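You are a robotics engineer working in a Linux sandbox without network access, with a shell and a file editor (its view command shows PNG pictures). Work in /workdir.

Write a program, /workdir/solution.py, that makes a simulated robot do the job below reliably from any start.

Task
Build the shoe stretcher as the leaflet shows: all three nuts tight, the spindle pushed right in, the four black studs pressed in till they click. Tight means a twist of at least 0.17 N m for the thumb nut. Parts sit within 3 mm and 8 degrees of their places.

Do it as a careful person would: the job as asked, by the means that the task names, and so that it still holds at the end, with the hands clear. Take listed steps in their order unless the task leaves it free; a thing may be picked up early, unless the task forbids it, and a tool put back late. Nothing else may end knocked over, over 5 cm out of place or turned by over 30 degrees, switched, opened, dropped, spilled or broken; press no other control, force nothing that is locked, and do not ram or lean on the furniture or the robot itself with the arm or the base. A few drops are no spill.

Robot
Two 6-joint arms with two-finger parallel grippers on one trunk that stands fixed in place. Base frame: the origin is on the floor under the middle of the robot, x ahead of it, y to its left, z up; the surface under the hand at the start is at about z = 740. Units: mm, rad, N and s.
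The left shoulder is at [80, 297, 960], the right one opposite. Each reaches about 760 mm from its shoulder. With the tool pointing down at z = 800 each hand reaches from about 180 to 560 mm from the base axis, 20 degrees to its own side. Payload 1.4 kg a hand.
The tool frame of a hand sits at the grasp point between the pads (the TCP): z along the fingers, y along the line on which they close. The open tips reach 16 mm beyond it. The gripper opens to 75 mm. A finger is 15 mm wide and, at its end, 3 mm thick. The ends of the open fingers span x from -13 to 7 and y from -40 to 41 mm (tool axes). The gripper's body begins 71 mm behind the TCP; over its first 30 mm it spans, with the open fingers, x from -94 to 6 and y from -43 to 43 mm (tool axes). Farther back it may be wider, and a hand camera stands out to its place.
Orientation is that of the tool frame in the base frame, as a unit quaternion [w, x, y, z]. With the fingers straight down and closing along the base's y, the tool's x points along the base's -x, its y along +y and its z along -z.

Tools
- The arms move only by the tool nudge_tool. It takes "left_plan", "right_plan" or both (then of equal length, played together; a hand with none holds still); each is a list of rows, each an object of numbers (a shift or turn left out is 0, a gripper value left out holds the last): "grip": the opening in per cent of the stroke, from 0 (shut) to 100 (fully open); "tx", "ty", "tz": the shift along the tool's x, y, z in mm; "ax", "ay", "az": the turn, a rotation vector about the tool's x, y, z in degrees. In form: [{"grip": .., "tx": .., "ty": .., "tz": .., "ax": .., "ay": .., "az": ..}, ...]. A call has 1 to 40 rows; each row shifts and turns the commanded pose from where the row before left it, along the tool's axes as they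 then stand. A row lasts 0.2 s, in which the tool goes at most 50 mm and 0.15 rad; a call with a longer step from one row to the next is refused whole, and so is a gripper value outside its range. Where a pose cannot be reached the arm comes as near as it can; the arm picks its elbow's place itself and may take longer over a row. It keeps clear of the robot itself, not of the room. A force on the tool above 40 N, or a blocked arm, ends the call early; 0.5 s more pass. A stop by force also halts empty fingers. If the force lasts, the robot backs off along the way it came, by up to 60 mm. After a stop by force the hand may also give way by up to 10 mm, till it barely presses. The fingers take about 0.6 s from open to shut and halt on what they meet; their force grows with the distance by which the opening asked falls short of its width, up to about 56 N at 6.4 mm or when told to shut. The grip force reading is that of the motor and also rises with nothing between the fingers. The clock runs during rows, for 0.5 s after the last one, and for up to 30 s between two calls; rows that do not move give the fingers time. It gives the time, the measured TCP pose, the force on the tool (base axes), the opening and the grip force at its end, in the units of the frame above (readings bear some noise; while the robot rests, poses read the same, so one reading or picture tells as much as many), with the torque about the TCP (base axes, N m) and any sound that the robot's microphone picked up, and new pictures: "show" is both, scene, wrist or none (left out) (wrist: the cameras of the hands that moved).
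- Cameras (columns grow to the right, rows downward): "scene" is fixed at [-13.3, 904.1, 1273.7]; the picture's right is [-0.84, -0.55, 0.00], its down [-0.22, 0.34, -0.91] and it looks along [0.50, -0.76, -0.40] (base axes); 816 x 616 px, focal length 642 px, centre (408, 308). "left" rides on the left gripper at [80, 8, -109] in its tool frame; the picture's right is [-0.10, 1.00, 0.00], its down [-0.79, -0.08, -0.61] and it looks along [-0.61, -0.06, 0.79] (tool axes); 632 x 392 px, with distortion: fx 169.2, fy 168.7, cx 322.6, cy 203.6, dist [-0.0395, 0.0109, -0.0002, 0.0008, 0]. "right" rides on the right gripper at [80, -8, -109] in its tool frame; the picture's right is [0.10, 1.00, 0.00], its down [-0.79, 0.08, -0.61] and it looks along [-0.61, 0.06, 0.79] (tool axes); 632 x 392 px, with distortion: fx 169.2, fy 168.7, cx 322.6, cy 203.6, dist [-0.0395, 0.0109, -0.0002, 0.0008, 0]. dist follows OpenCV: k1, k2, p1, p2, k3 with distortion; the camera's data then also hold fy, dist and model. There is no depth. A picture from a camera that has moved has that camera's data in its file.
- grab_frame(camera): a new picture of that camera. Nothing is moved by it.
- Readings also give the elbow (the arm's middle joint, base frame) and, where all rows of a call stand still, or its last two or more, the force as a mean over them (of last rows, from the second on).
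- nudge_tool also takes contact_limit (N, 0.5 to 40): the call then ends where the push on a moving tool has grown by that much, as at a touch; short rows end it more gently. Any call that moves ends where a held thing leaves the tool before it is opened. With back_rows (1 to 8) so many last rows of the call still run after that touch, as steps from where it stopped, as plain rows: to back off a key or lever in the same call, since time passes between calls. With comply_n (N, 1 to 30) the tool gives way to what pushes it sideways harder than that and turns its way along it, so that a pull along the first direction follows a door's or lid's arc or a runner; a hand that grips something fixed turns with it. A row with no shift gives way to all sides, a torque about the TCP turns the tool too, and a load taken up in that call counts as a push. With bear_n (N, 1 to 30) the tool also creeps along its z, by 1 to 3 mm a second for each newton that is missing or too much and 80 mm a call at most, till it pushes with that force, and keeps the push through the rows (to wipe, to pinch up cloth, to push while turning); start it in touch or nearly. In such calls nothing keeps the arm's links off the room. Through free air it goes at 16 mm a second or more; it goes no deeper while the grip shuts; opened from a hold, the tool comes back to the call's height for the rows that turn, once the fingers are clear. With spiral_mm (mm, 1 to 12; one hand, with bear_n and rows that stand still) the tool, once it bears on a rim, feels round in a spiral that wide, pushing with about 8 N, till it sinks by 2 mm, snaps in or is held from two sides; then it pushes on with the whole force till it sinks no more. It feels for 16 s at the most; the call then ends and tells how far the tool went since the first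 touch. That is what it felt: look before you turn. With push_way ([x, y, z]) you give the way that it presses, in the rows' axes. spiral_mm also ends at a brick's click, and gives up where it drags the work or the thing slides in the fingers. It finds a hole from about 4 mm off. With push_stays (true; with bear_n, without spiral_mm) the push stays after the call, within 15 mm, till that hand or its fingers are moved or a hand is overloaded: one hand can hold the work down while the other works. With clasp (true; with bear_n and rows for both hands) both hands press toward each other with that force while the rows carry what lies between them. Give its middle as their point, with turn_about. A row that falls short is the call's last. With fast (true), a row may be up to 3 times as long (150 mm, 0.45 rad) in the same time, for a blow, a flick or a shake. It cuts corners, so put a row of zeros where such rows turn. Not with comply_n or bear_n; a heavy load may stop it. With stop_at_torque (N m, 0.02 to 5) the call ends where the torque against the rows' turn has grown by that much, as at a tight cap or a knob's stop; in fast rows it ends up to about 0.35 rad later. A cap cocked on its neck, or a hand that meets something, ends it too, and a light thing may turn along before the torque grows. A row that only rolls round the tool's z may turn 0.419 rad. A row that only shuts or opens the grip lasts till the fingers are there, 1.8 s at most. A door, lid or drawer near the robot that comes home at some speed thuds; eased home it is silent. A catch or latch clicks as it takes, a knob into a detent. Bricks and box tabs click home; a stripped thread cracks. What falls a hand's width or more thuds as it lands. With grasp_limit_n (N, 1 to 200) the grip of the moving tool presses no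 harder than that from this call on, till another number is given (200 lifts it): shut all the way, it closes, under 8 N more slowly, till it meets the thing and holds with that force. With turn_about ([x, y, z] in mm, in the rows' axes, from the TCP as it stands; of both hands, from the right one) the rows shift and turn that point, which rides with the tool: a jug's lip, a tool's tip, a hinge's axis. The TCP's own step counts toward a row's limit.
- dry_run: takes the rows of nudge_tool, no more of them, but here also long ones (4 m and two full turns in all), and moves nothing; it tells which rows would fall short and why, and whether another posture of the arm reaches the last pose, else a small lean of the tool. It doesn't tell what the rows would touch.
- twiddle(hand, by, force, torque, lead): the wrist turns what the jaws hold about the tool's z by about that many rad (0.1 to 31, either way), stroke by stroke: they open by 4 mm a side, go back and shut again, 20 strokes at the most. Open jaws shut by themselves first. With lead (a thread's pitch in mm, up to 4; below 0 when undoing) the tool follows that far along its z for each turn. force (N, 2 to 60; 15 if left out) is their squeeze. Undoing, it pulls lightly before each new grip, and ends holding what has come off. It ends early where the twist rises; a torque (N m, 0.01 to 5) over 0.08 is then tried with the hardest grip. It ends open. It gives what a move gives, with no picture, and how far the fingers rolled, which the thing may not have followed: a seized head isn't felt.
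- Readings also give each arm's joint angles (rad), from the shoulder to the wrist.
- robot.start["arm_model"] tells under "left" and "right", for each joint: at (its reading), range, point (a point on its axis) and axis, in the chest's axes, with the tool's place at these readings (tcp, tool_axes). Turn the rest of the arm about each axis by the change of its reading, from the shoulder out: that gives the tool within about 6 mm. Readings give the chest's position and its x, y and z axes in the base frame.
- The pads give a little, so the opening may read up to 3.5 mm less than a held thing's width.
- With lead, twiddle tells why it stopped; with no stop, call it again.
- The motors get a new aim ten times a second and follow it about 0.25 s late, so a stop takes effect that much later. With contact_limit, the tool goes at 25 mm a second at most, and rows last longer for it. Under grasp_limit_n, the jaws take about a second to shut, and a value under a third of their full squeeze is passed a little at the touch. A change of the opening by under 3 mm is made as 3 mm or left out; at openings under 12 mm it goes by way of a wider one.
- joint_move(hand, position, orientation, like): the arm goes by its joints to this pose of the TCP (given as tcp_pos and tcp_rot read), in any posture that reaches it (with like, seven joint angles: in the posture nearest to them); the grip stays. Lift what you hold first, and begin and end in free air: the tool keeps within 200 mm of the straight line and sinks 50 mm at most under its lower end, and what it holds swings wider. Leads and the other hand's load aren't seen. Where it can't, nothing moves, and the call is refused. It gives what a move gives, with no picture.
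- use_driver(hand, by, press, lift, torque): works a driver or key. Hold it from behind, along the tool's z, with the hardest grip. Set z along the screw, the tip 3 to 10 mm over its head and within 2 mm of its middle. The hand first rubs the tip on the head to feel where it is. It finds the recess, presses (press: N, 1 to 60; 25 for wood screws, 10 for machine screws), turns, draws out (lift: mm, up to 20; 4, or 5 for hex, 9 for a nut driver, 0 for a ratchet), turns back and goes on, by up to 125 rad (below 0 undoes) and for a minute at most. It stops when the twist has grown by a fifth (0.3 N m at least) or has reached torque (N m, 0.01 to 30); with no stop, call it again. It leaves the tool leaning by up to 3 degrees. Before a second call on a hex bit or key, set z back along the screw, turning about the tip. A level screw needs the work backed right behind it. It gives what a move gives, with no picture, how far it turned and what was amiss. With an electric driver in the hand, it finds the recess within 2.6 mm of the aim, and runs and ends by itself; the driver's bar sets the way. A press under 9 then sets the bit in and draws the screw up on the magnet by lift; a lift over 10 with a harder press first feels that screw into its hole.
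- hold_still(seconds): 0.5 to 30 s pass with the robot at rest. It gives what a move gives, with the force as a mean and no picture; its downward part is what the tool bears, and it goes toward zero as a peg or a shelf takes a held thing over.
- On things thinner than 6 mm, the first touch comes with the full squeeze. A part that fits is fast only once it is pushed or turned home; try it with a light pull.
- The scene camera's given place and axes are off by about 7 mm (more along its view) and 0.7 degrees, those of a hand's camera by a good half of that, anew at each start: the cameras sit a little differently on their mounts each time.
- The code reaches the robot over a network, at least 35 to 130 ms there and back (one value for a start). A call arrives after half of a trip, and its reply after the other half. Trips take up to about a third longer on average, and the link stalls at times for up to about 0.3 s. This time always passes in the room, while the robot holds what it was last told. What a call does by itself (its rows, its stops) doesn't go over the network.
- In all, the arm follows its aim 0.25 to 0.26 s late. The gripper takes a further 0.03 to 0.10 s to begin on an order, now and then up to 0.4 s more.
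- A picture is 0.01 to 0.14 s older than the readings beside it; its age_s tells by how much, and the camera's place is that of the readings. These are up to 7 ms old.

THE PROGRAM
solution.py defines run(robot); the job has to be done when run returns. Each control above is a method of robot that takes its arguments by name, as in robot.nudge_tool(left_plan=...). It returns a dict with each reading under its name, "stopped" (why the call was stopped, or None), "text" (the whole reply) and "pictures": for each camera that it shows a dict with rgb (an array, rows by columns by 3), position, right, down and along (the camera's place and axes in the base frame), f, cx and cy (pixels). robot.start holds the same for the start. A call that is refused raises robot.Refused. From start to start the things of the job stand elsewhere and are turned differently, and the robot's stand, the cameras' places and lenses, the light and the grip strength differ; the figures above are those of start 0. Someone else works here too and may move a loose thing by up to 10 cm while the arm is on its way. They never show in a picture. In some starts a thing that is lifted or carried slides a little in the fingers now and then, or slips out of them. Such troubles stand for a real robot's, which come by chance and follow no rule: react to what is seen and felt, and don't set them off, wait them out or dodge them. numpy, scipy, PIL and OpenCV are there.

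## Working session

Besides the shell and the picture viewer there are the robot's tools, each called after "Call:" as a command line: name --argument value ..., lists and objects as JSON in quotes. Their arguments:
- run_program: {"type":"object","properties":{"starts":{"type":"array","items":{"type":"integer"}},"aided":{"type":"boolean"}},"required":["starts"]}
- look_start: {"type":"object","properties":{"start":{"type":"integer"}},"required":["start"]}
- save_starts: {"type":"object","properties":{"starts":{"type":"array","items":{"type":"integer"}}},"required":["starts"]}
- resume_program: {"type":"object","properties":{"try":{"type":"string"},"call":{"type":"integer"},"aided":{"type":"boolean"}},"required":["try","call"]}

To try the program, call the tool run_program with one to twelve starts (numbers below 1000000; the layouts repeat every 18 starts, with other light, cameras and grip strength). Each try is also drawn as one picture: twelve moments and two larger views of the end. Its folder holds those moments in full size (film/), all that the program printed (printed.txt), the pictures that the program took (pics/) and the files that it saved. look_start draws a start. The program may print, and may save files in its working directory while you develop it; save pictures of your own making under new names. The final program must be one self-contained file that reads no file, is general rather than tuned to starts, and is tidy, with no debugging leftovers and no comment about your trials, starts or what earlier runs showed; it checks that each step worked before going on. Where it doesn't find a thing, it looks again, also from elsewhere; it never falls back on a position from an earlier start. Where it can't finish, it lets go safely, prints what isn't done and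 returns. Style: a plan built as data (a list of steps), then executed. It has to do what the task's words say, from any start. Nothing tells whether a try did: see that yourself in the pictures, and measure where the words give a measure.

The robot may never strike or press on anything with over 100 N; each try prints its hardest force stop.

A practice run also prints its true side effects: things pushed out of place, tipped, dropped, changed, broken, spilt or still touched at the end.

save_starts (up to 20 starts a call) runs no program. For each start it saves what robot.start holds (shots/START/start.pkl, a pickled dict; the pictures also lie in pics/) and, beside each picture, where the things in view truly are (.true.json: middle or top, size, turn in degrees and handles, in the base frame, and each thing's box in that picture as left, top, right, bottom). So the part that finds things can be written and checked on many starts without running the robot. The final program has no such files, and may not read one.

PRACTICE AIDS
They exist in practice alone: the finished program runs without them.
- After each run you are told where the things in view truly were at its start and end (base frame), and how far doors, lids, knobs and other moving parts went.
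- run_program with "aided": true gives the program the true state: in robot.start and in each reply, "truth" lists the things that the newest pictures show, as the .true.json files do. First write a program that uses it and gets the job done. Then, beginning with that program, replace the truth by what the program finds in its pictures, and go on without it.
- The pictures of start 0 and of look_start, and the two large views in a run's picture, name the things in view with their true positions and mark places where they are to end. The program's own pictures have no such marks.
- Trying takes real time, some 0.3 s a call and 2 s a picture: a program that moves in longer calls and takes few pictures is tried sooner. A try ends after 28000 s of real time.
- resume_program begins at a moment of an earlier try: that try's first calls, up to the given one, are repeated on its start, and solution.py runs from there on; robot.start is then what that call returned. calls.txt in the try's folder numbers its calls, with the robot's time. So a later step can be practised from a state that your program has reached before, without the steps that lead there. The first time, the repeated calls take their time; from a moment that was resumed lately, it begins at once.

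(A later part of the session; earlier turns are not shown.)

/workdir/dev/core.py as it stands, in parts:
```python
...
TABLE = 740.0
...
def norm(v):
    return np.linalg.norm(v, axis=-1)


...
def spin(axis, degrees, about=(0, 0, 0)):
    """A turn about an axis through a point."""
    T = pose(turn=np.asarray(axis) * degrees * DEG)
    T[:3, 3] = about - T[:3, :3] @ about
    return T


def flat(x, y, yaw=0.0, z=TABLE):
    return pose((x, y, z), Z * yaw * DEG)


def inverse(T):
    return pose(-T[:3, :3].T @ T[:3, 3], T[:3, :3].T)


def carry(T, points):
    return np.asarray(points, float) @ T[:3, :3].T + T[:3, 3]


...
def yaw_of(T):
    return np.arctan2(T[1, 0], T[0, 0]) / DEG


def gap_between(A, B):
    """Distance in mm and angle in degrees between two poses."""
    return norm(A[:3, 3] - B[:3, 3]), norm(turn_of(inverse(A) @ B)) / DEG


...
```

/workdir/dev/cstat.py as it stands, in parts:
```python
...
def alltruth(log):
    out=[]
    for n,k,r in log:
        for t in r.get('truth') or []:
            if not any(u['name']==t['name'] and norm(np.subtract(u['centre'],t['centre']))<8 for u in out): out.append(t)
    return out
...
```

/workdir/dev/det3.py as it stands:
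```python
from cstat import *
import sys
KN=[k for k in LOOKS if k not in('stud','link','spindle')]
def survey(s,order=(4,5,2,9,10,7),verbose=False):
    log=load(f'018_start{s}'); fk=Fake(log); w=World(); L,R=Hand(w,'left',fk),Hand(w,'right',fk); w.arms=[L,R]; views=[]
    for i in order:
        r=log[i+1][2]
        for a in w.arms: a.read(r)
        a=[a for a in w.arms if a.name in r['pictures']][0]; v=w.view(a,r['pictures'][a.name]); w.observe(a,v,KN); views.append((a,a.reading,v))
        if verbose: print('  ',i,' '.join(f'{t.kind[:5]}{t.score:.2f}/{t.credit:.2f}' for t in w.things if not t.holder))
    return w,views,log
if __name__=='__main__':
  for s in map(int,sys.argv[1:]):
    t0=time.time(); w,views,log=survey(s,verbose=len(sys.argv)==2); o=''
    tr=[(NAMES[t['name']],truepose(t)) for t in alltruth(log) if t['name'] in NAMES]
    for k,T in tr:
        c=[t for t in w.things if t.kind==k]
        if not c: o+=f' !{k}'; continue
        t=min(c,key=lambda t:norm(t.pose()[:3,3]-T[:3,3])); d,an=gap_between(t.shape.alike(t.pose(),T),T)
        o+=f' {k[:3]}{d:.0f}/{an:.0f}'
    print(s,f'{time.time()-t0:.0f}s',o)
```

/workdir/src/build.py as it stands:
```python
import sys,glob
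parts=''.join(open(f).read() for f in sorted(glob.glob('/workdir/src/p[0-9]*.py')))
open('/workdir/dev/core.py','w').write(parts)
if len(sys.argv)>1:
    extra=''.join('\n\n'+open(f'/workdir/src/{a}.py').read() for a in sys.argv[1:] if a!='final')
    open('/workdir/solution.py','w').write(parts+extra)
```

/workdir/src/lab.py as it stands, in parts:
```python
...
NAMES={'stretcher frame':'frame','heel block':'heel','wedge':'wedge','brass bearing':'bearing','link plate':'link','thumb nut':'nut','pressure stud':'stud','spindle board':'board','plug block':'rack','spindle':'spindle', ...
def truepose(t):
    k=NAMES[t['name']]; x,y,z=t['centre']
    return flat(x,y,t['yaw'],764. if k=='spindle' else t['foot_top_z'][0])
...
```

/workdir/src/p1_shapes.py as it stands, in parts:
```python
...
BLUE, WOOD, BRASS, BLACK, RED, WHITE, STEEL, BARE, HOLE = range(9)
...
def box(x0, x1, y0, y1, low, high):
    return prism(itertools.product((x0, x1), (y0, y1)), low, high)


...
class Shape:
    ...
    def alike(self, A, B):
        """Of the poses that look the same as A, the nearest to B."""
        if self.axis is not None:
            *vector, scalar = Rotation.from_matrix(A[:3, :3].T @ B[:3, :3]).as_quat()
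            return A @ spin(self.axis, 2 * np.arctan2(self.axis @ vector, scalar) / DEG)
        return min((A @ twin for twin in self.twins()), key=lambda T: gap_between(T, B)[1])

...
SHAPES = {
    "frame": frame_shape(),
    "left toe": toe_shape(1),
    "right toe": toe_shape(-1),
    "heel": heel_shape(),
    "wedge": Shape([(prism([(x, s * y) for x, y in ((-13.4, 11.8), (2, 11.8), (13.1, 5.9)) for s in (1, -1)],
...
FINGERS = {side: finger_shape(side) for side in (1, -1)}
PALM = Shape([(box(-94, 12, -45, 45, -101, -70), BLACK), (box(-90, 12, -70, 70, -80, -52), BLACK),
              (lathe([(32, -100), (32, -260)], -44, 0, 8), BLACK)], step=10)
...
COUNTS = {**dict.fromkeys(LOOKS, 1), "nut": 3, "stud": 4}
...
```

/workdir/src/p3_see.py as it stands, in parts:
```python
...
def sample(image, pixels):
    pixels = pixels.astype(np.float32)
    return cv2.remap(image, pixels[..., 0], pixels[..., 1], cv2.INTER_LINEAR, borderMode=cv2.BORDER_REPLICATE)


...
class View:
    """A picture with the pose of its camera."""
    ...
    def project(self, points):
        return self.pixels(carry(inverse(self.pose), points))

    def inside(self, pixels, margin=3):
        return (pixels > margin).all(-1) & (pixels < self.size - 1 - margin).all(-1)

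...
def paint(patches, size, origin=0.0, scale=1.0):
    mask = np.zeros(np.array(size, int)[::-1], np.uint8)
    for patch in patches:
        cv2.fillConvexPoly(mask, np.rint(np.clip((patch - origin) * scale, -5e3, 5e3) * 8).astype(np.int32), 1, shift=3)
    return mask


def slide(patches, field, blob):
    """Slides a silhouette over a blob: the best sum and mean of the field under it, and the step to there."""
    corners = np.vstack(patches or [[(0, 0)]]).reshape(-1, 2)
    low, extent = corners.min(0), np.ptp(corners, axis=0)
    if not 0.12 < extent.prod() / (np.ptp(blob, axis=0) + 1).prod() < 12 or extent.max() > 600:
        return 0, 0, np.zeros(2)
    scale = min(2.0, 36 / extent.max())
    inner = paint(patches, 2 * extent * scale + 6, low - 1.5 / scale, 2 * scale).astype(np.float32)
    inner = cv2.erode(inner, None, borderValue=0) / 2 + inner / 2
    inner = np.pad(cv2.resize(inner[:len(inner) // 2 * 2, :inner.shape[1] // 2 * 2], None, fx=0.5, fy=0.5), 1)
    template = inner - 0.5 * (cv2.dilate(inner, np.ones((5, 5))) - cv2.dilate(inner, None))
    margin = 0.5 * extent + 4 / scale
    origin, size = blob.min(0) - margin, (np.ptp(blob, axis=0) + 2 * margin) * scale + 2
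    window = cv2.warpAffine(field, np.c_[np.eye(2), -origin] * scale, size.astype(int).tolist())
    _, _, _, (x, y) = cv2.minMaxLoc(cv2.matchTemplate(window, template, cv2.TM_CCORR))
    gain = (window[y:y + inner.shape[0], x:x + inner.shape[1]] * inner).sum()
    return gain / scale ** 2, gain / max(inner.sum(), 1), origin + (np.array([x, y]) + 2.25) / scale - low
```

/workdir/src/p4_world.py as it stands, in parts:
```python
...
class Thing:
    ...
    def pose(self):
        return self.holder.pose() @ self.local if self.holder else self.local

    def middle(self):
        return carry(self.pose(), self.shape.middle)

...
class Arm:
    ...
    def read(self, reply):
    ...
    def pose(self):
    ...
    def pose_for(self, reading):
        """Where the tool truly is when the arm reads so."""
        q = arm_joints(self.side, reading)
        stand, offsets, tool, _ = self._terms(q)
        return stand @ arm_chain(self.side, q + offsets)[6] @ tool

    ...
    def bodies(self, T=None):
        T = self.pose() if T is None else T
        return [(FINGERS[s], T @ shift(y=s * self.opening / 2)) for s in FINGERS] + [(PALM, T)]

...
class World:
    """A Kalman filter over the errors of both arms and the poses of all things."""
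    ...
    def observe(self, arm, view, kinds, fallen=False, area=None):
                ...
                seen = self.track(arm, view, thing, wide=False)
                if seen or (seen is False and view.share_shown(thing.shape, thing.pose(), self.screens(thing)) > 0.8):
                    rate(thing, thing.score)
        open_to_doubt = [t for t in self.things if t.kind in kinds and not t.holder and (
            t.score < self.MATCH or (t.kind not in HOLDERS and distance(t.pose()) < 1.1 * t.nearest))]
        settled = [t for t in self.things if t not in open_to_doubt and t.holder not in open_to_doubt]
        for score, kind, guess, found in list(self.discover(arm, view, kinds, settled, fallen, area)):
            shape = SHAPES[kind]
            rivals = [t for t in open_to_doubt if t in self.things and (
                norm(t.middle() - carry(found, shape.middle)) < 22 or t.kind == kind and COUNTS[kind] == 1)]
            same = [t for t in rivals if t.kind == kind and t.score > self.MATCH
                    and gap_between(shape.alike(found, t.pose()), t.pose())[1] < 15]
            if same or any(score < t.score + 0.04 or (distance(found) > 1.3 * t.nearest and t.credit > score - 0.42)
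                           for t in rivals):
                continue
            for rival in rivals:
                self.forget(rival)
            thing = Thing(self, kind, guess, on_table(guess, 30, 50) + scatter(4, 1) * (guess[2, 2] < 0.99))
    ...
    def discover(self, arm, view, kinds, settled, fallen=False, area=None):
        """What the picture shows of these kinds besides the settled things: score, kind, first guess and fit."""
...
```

View /workdir/w/a.png

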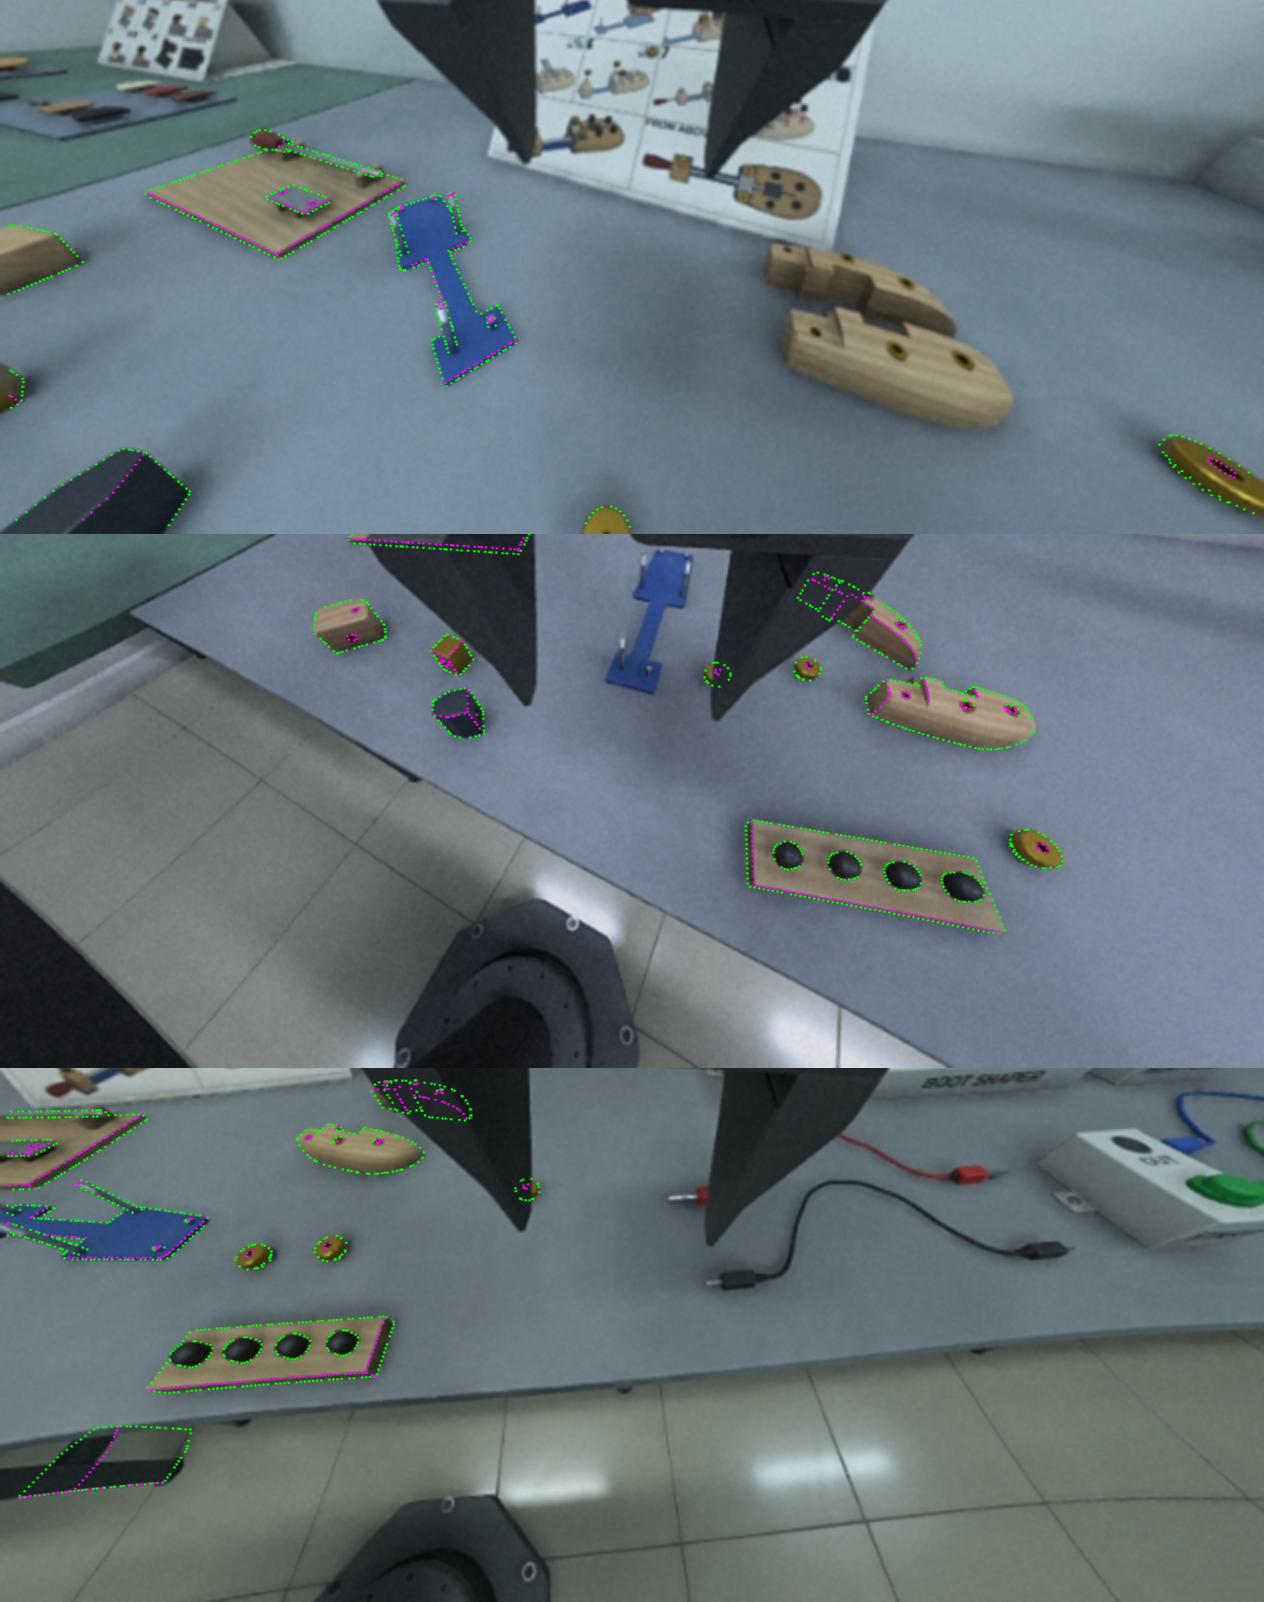

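```bash
cd /workdir/dev; cat > det5.py <<'E'
from det3 import *
s,i=map(int,sys.argv[1].split(':')); kind=sys.argv[2]; order=(4,5,2,9,10,7); order=order[:order.index(i)+1]
w,views,log=survey(s,order); a,_,v=views[-1]
T0=[truepose(t) for t in alltruth(log) if NAMES.get(t['name'])==kind][0]
_g=View.guesses
def g(self,shape,up,colour,field,blob,height):
    print('blob',len(blob),blob.mean(0))
    for gain,T in _g(self,shape,up,colour,field,blob,height):
        print('   guess',round(gain),T[:2,3]-T0[:2,3],round(yaw_of(T)-yaw_of(T0))); yield gain,T
View.guesses=g
_t=World.try_out
def t(self,arm,view,kind,guess,screens):
    r=_t(self,arm,view,kind,guess,screens); T=r[3]; print('   try',round(r[0],2),T[:2,3]-T0[:2,3],round(yaw_of(T)-yaw_of(T0))); return r
World.try_out=t
list(w.discover(a,v,[kind],[t for t in w.things if t.kind!=kind]))
E
export OMP_NUM_THREADS=1 OPENBLAS_NUM_THREADS=1; python det5.py 10:10 'right toe' > /tmp/o1 & cd /workdir/dev;  python det5.py 9:9 frame; wait; cat /tmp/o1
```

```text
blob 605 [311.37 204.87]
blob 6329 [190.08  96.27]
   guess 3297 [12.64 19.74] 174
   guess 3184 [18.28  1.2 ] -23
   try 0.22 [11.23 19.58] 171
   try 0.27 [18.95  3.71] -17
```

```bash
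cd /workdir/src; cat > /tmp/e.py <<'E'
s=open('p4_world.py').read()
s=s.replace('''            rivals = [t for t in open_to_doubt if t in self.things and (
                norm(t.middle() - carry(found, shape.middle)) < 22 or t.kind == kind and COUNTS[kind] == 1)]''','''            rivals = [t for t in open_to_doubt if t in self.things and norm(t.middle() - carry(found, shape.middle)) < 22]''')
open('p4_world.py','w').write(s)
s=open('p3_see.py').read()
s=s.replace('''    _, _, _, (x, y) = cv2.minMaxLoc(cv2.matchTemplate(window, template, cv2.TM_CCORR))
    gain = (window[y:y + inner.shape[0], x:x + inner.shape[1]] * inner).sum()
    return gain / scale ** 2, gain / max(inner.sum(), 1), origin''','''    _, gain, _, (x, y) = cv2.minMaxLoc(cv2.matchTemplate(window, template, cv2.TM_CCORR))
    share = (window[y:y + inner.shape[0], x:x + inner.shape[1]] * inner).sum() / max(inner.sum(), 1)
    return gain / np.abs(template).sum(), share, origin''')
s=s.replace("template = inner - 0.5 * (","template = inner - (")
open('p3_see.py','w').write(s)
s=open('p1_shapes.py').read()
s=s.replace("box(-90, 12, -70, 70, -80, -52)","box(-90, 12, -68, 68, -80, -58)")
open('p1_shapes.py','w').write(s)
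E
python /tmp/e.py
cat > p5_site.py <<'E'


# ---------------------------------------------------------------- the table as a map

CELL, MAP_CORNER, MAP_SIZE = 2.5, np.array([-150.0, -850.0]), np.array([520, 680])
MAP_POINTS = np.moveaxis(np.indices(MAP_SIZE), 0, 2) * CELL + MAP_CORNER
PLATFORM_EDGE, PLATFORM_TOP = 172, 878


def lookup(chart, points):
    cells = np.clip(np.rint((points[..., :2] - MAP_CORNER) / CELL).astype(int), 0, MAP_SIZE - 1)
    return chart[cells[..., 0], cells[..., 1]]


def widen(chart, mm):
    size = 2 * round(mm / CELL) + 1
    return cv2.dilate(chart, cv2.getStructuringElement(cv2.MORPH_ELLIPSE, (size, size)))


def room_in(mask):
    """For each cell of a mask, the distance to its border."""
    return cv2.distanceTransform(mask.astype(np.uint8), cv2.DIST_L2, 5) * CELL


def relief(bodies):
    """The height of whatever is uppermost in each cell: the table, the robot's stand or one of the bodies."""
    chart = np.where(MAP_POINTS[..., 0] < PLATFORM_EDGE, PLATFORM_TOP, TABLE).astype(np.float32)
    for shape, T in bodies:
        for corners, planes in zip(shape.corners, shape.planes):
            cells = (carry(T, corners)[:, :2] - MAP_CORNER) / CELL
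            window = tuple(slice(max(int(a), 0), max(int(b) + 2, 0)) for a, b in zip(cells.min(0), cells.max(0)))
            a, b, c, d = (planes @ inverse(T)).T
            depth = -(MAP_POINTS[window] @ [a, b] + d) + 0.4 * CELL * np.hypot(a, b)
            top = np.where(c > 0, depth / np.maximum(c, 1e-6), np.inf).min(2)
            bottom = np.where(c <= 0, depth / np.minimum(c, -1e-6), -np.inf).max(2)
            chart[window] = np.maximum(chart[window], np.where(top > bottom, top, TABLE))
    return chart


def chart_colour(views, colour):
    """For each cell of the table's plane, the most that any of the views shows of a colour there."""
    points, chart = np.dstack([MAP_POINTS, np.full(MAP_SIZE, TABLE)]), np.zeros(MAP_SIZE, np.float32)
    for view in views:
        seen = carry(inverse(view.pose), points)
        pixels = view.pixels(seen)
        shown = view.inside(pixels) & (seen[..., 2] > 0.35 * norm(seen))
        chart = np.maximum(chart, sample(view.colours[..., colour].copy(), pixels) * shown)
    return chart


def table_room(bare):
    """How far each cell lies inside the edges of the table."""
    mask = cv2.morphologyEx((bare > 0.6).astype(np.uint8), cv2.MORPH_OPEN, np.ones((13, 13)))
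    outline = max(cv2.findContours(mask, cv2.RETR_EXTERNAL, cv2.CHAIN_APPROX_SIMPLE)[0], key=cv2.contourArea)
    return room_in(paint([cv2.convexHull(outline)], MAP_SIZE[::-1]))


def leaflet_pose(bare, white):
    """The leaflet's lower edge is where a white strip of its width rises from bare table."""
    along, ends = np.arange(-200, 201, 20), (-240, -225, 225, 240)
    sheet = np.array([(x, y, 0) for x in along for y in (8, 16, 24)])
    around = np.array([(x, y, 0) for x in along for y in (-8, -16)] + [(x, y, 0) for x in ends for y in (4, 12, 20)] * 2)
    places, contrast, best = MAP_POINTS[260:460:2, 200:480:2].reshape(-1, 1, 2), white - bare, (-1, None)
    for yaw in range(-124, -54, 4):
        inner, outer = (lookup(contrast, places + carry(spin(Z, yaw), points)[:, :2]) for points in (sheet, around))
        score = inner.mean(1) - np.minimum(outer, 0).mean(1) - 2 * np.maximum(outer, 0).mean(1)
        if score.max() > best[0]:
            best = (score.max(), flat(*places[score.argmax(), 0], yaw))
    return best[1] if best[0] > 0.8 else None
E
git mv p5_hand.py p7_hand.py 2>/dev/null || mv p5_hand.py p7_hand.py
python build.py; cd ../dev; cat > det6.py <<'E'
from det3 import *
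from view import sheet
import io
out={}
for s in map(int,sys.argv[1:]):
    w,views,log=survey(s); o=''
    tr=[(NAMES[t['name']],truepose(t)) for t in alltruth(log) if t['name'] in NAMES]
    for k,T in tr:
        c=[t for t in w.things if t.kind==k]
        if not c: o+=f' !{k}'; continue
        t=min(c,key=lambda t:norm(t.pose()[:3,3]-T[:3,3])); d,an=gap_between(t.shape.alike(t.pose(),T),T)
        if d>15 or an>6: o+=f' {k[:3]}{d:.0f}/{an:.0f}'
    for a,r,v in views: v.pose=a.pose_for(r)@a.mount
    t0=time.time(); vs=[v for _,_,v in views]; bare,white=chart_colour(vs,BARE),chart_colour(vs,WHITE); room=table_room(bare); Lf=leaflet_pose(bare,white)
    t1=time.time(); H=relief([(t.shape,t.pose()) for t in w.things]+([(SHAPES['leaflet'],Lf)] if Lf is not None else []))
    print(s,o,Lf is not None and (carry(Lf,(0,96,0)),round(yaw_of(Lf))),[(t['centre'],t['yaw']) for t in alltruth(log) if t['name']=='leaflet'],round(t1-t0,2),round(time.time()-t1,3))
    im=np.dstack([bare*110+(room>0)*60,white*200,np.clip((H-740)*6,0,255)]).astype(np.uint8)[::-1,::-1][:420,40:-40]
    cv2.imwrite(f'../w/m{s}.png',im); pickle.dump((room,Lf),open(f'../w/site{s}.pkl','wb'))
E
export OMP_NUM_THREADS=1 OPENBLAS_NUM_THREADS=1; python det6.py 0 1 2 3 4 5 > /tmp/o1 2>&1 & cd /workdir/dev; python det6.py 6 7 8 9 10 11; wait; cat /tmp/o1; python -c "
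from view import sheet; import cv2
sheet([cv2.imread(f'../w/m{s}.png') for s in range(12)],3,'../w/a.png')"
```

```text
6  nut16/0 (array([775.94,   1.65, 740.  ]), -92) [] 2.85 0.018
7  (array([815.47, -89.97, 740.  ]), -84) [] 2.6 0.021
8  (array([910.94, 108.35, 740.  ]), -88) [] 2.38 0.014
9  !frame (array([865.94,  -1.65, 740.  ]), -88) [([851.0, 11.0, 873.0], -86.0)] 2.68 0.021
10  (array([750.47, -75.03, 740.  ]), -96) [] 2.29 0.019
11  (array([845.94, -26.65, 740.  ]), -88) [] 2.79 0.022
0  bea5/11 (array([830.47, 190.03, 740.  ]), -84) [] 2.64 0.016
1  (array([770.94, -18.35, 740.  ]), -92) [([759.0, -28.0, 873.0], -91.0)] 2.43 0.016
2  (array([668.15, -88.22, 740.  ]), -104) [([663.0, -70.0, 873.0], -104.0)] 2.62 0.023
3  (array([ 730.47, -155.03,  740.  ]), -96) [([737.0, -155.0, 873.0], -95.0)] 2.68 0.022
4  (array([805.47,  54.97, 740.  ]), -96) [] 2.08 0.015
5  (array([795.94,  33.35, 740.  ]), -88) [] 2.2 0.013
```

View /workdir/w/a.png

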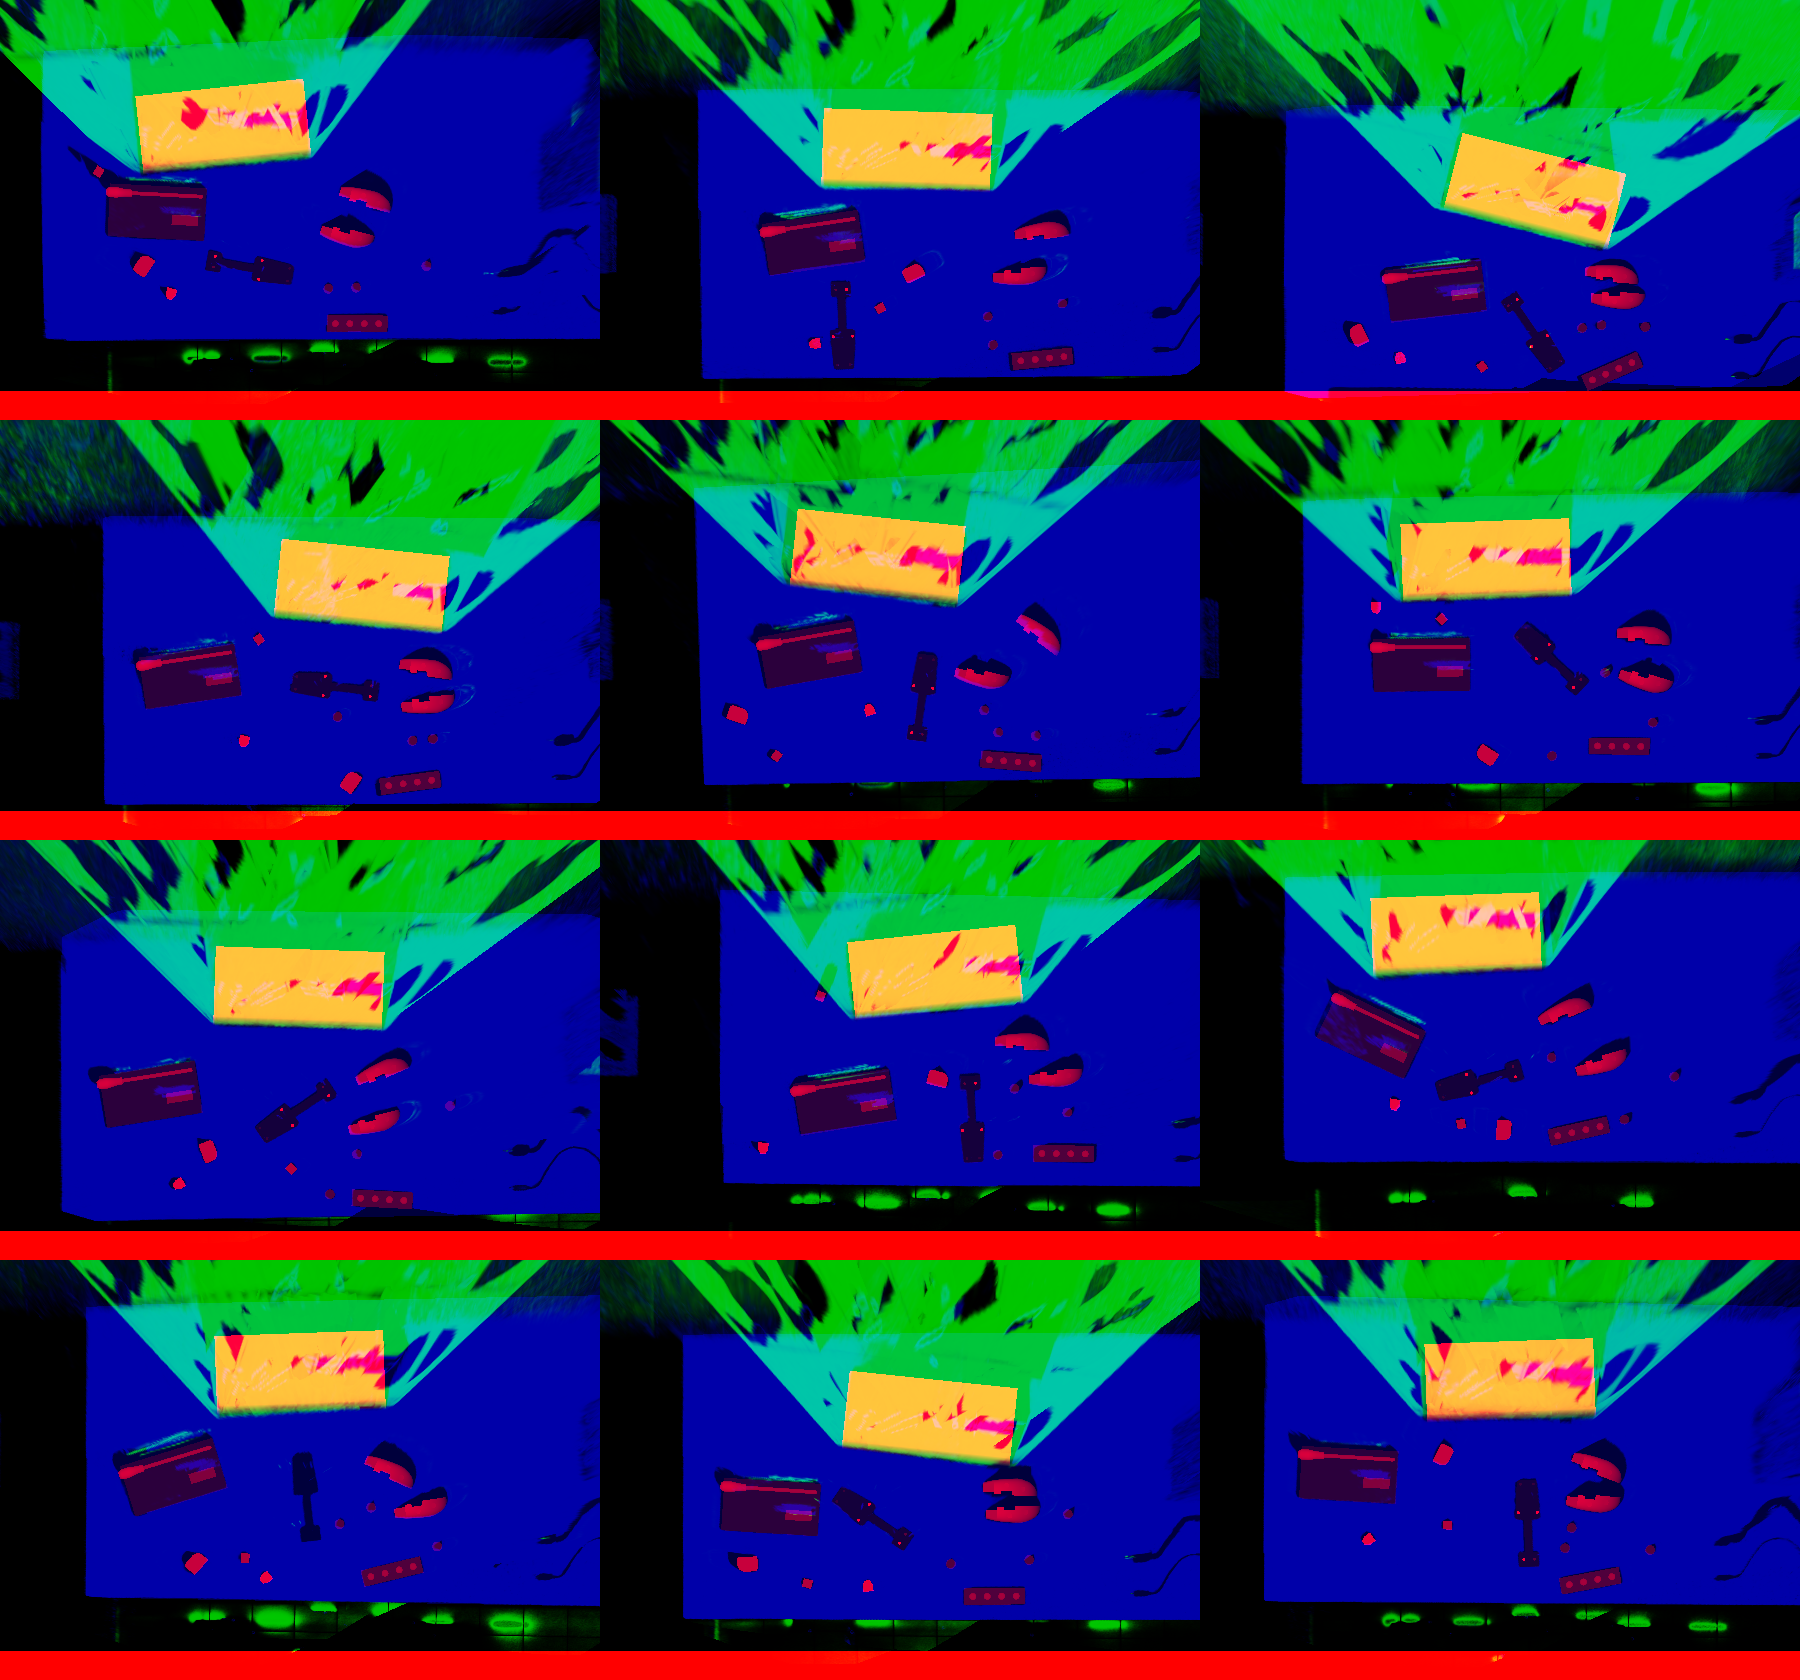

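```bash
cd /workdir/dev; export OMP_NUM_THREADS=1 OPENBLAS_NUM_THREADS=1; python - <<'E'
from det3 import *
from view import sheet
w,views,log=survey(9); ims=[]
_c=View.cover
def c(self,*a):
    r=_c(self,*a); best.append((round(r[0],2),round(float(r[1]),2),round(yaw_of(r[2])))); return r
View.cover=c
for a,r,v in views[:5]:
    a.reading=r; a.known=None; v.pose=a.pose()@a.mount; best=[]
    print([x[0] for x in w.discover(a,v,['frame'],[])],sorted(best)[-3:])
    p=v.project(np.array([550,-10,740.])).astype(int); 
    if v.inside(p,30):
        sl=np.s_[max(0,p[1]-50):p[1]+50,max(0,p[0]-80):p[0]+80]
        ims+=[cv2.resize(x[sl],None,fx=3,fy=3,interpolation=0) for x in ((v.image[...,::-1]-20).clip(0,255).astype(np.uint8),np.dstack([v.colours[...,BLUE]*255]*3).astype(np.uint8))]
sheet(ims,4,'../w/a.png')
E
```

```text
[] [(np.float32(0.37), 0.19, -173), (np.float32(0.44), 0.38, 180), (np.float32(0.46), 0.37, -168)]
[] [(np.float32(0.64), 0.39, -161), (np.float32(0.64), 0.4, -151), (np.float32(0.65), 0.4, -156)]
[] [(np.float32(0.22), 0.07, 180), (np.float32(0.23), 0.05, -156), (np.float32(0.24), 0.06, -168)]
[] [(np.float32(0.28), 0.18, 0), (np.float32(0.29), 0.15, -168), (np.float32(0.3), 0.13, 180)]
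[] [(np.float32(0.39), 0.24, -173), (np.float32(0.41), 0.33, 180), (np.float32(0.46), 0.39, -168)]
```

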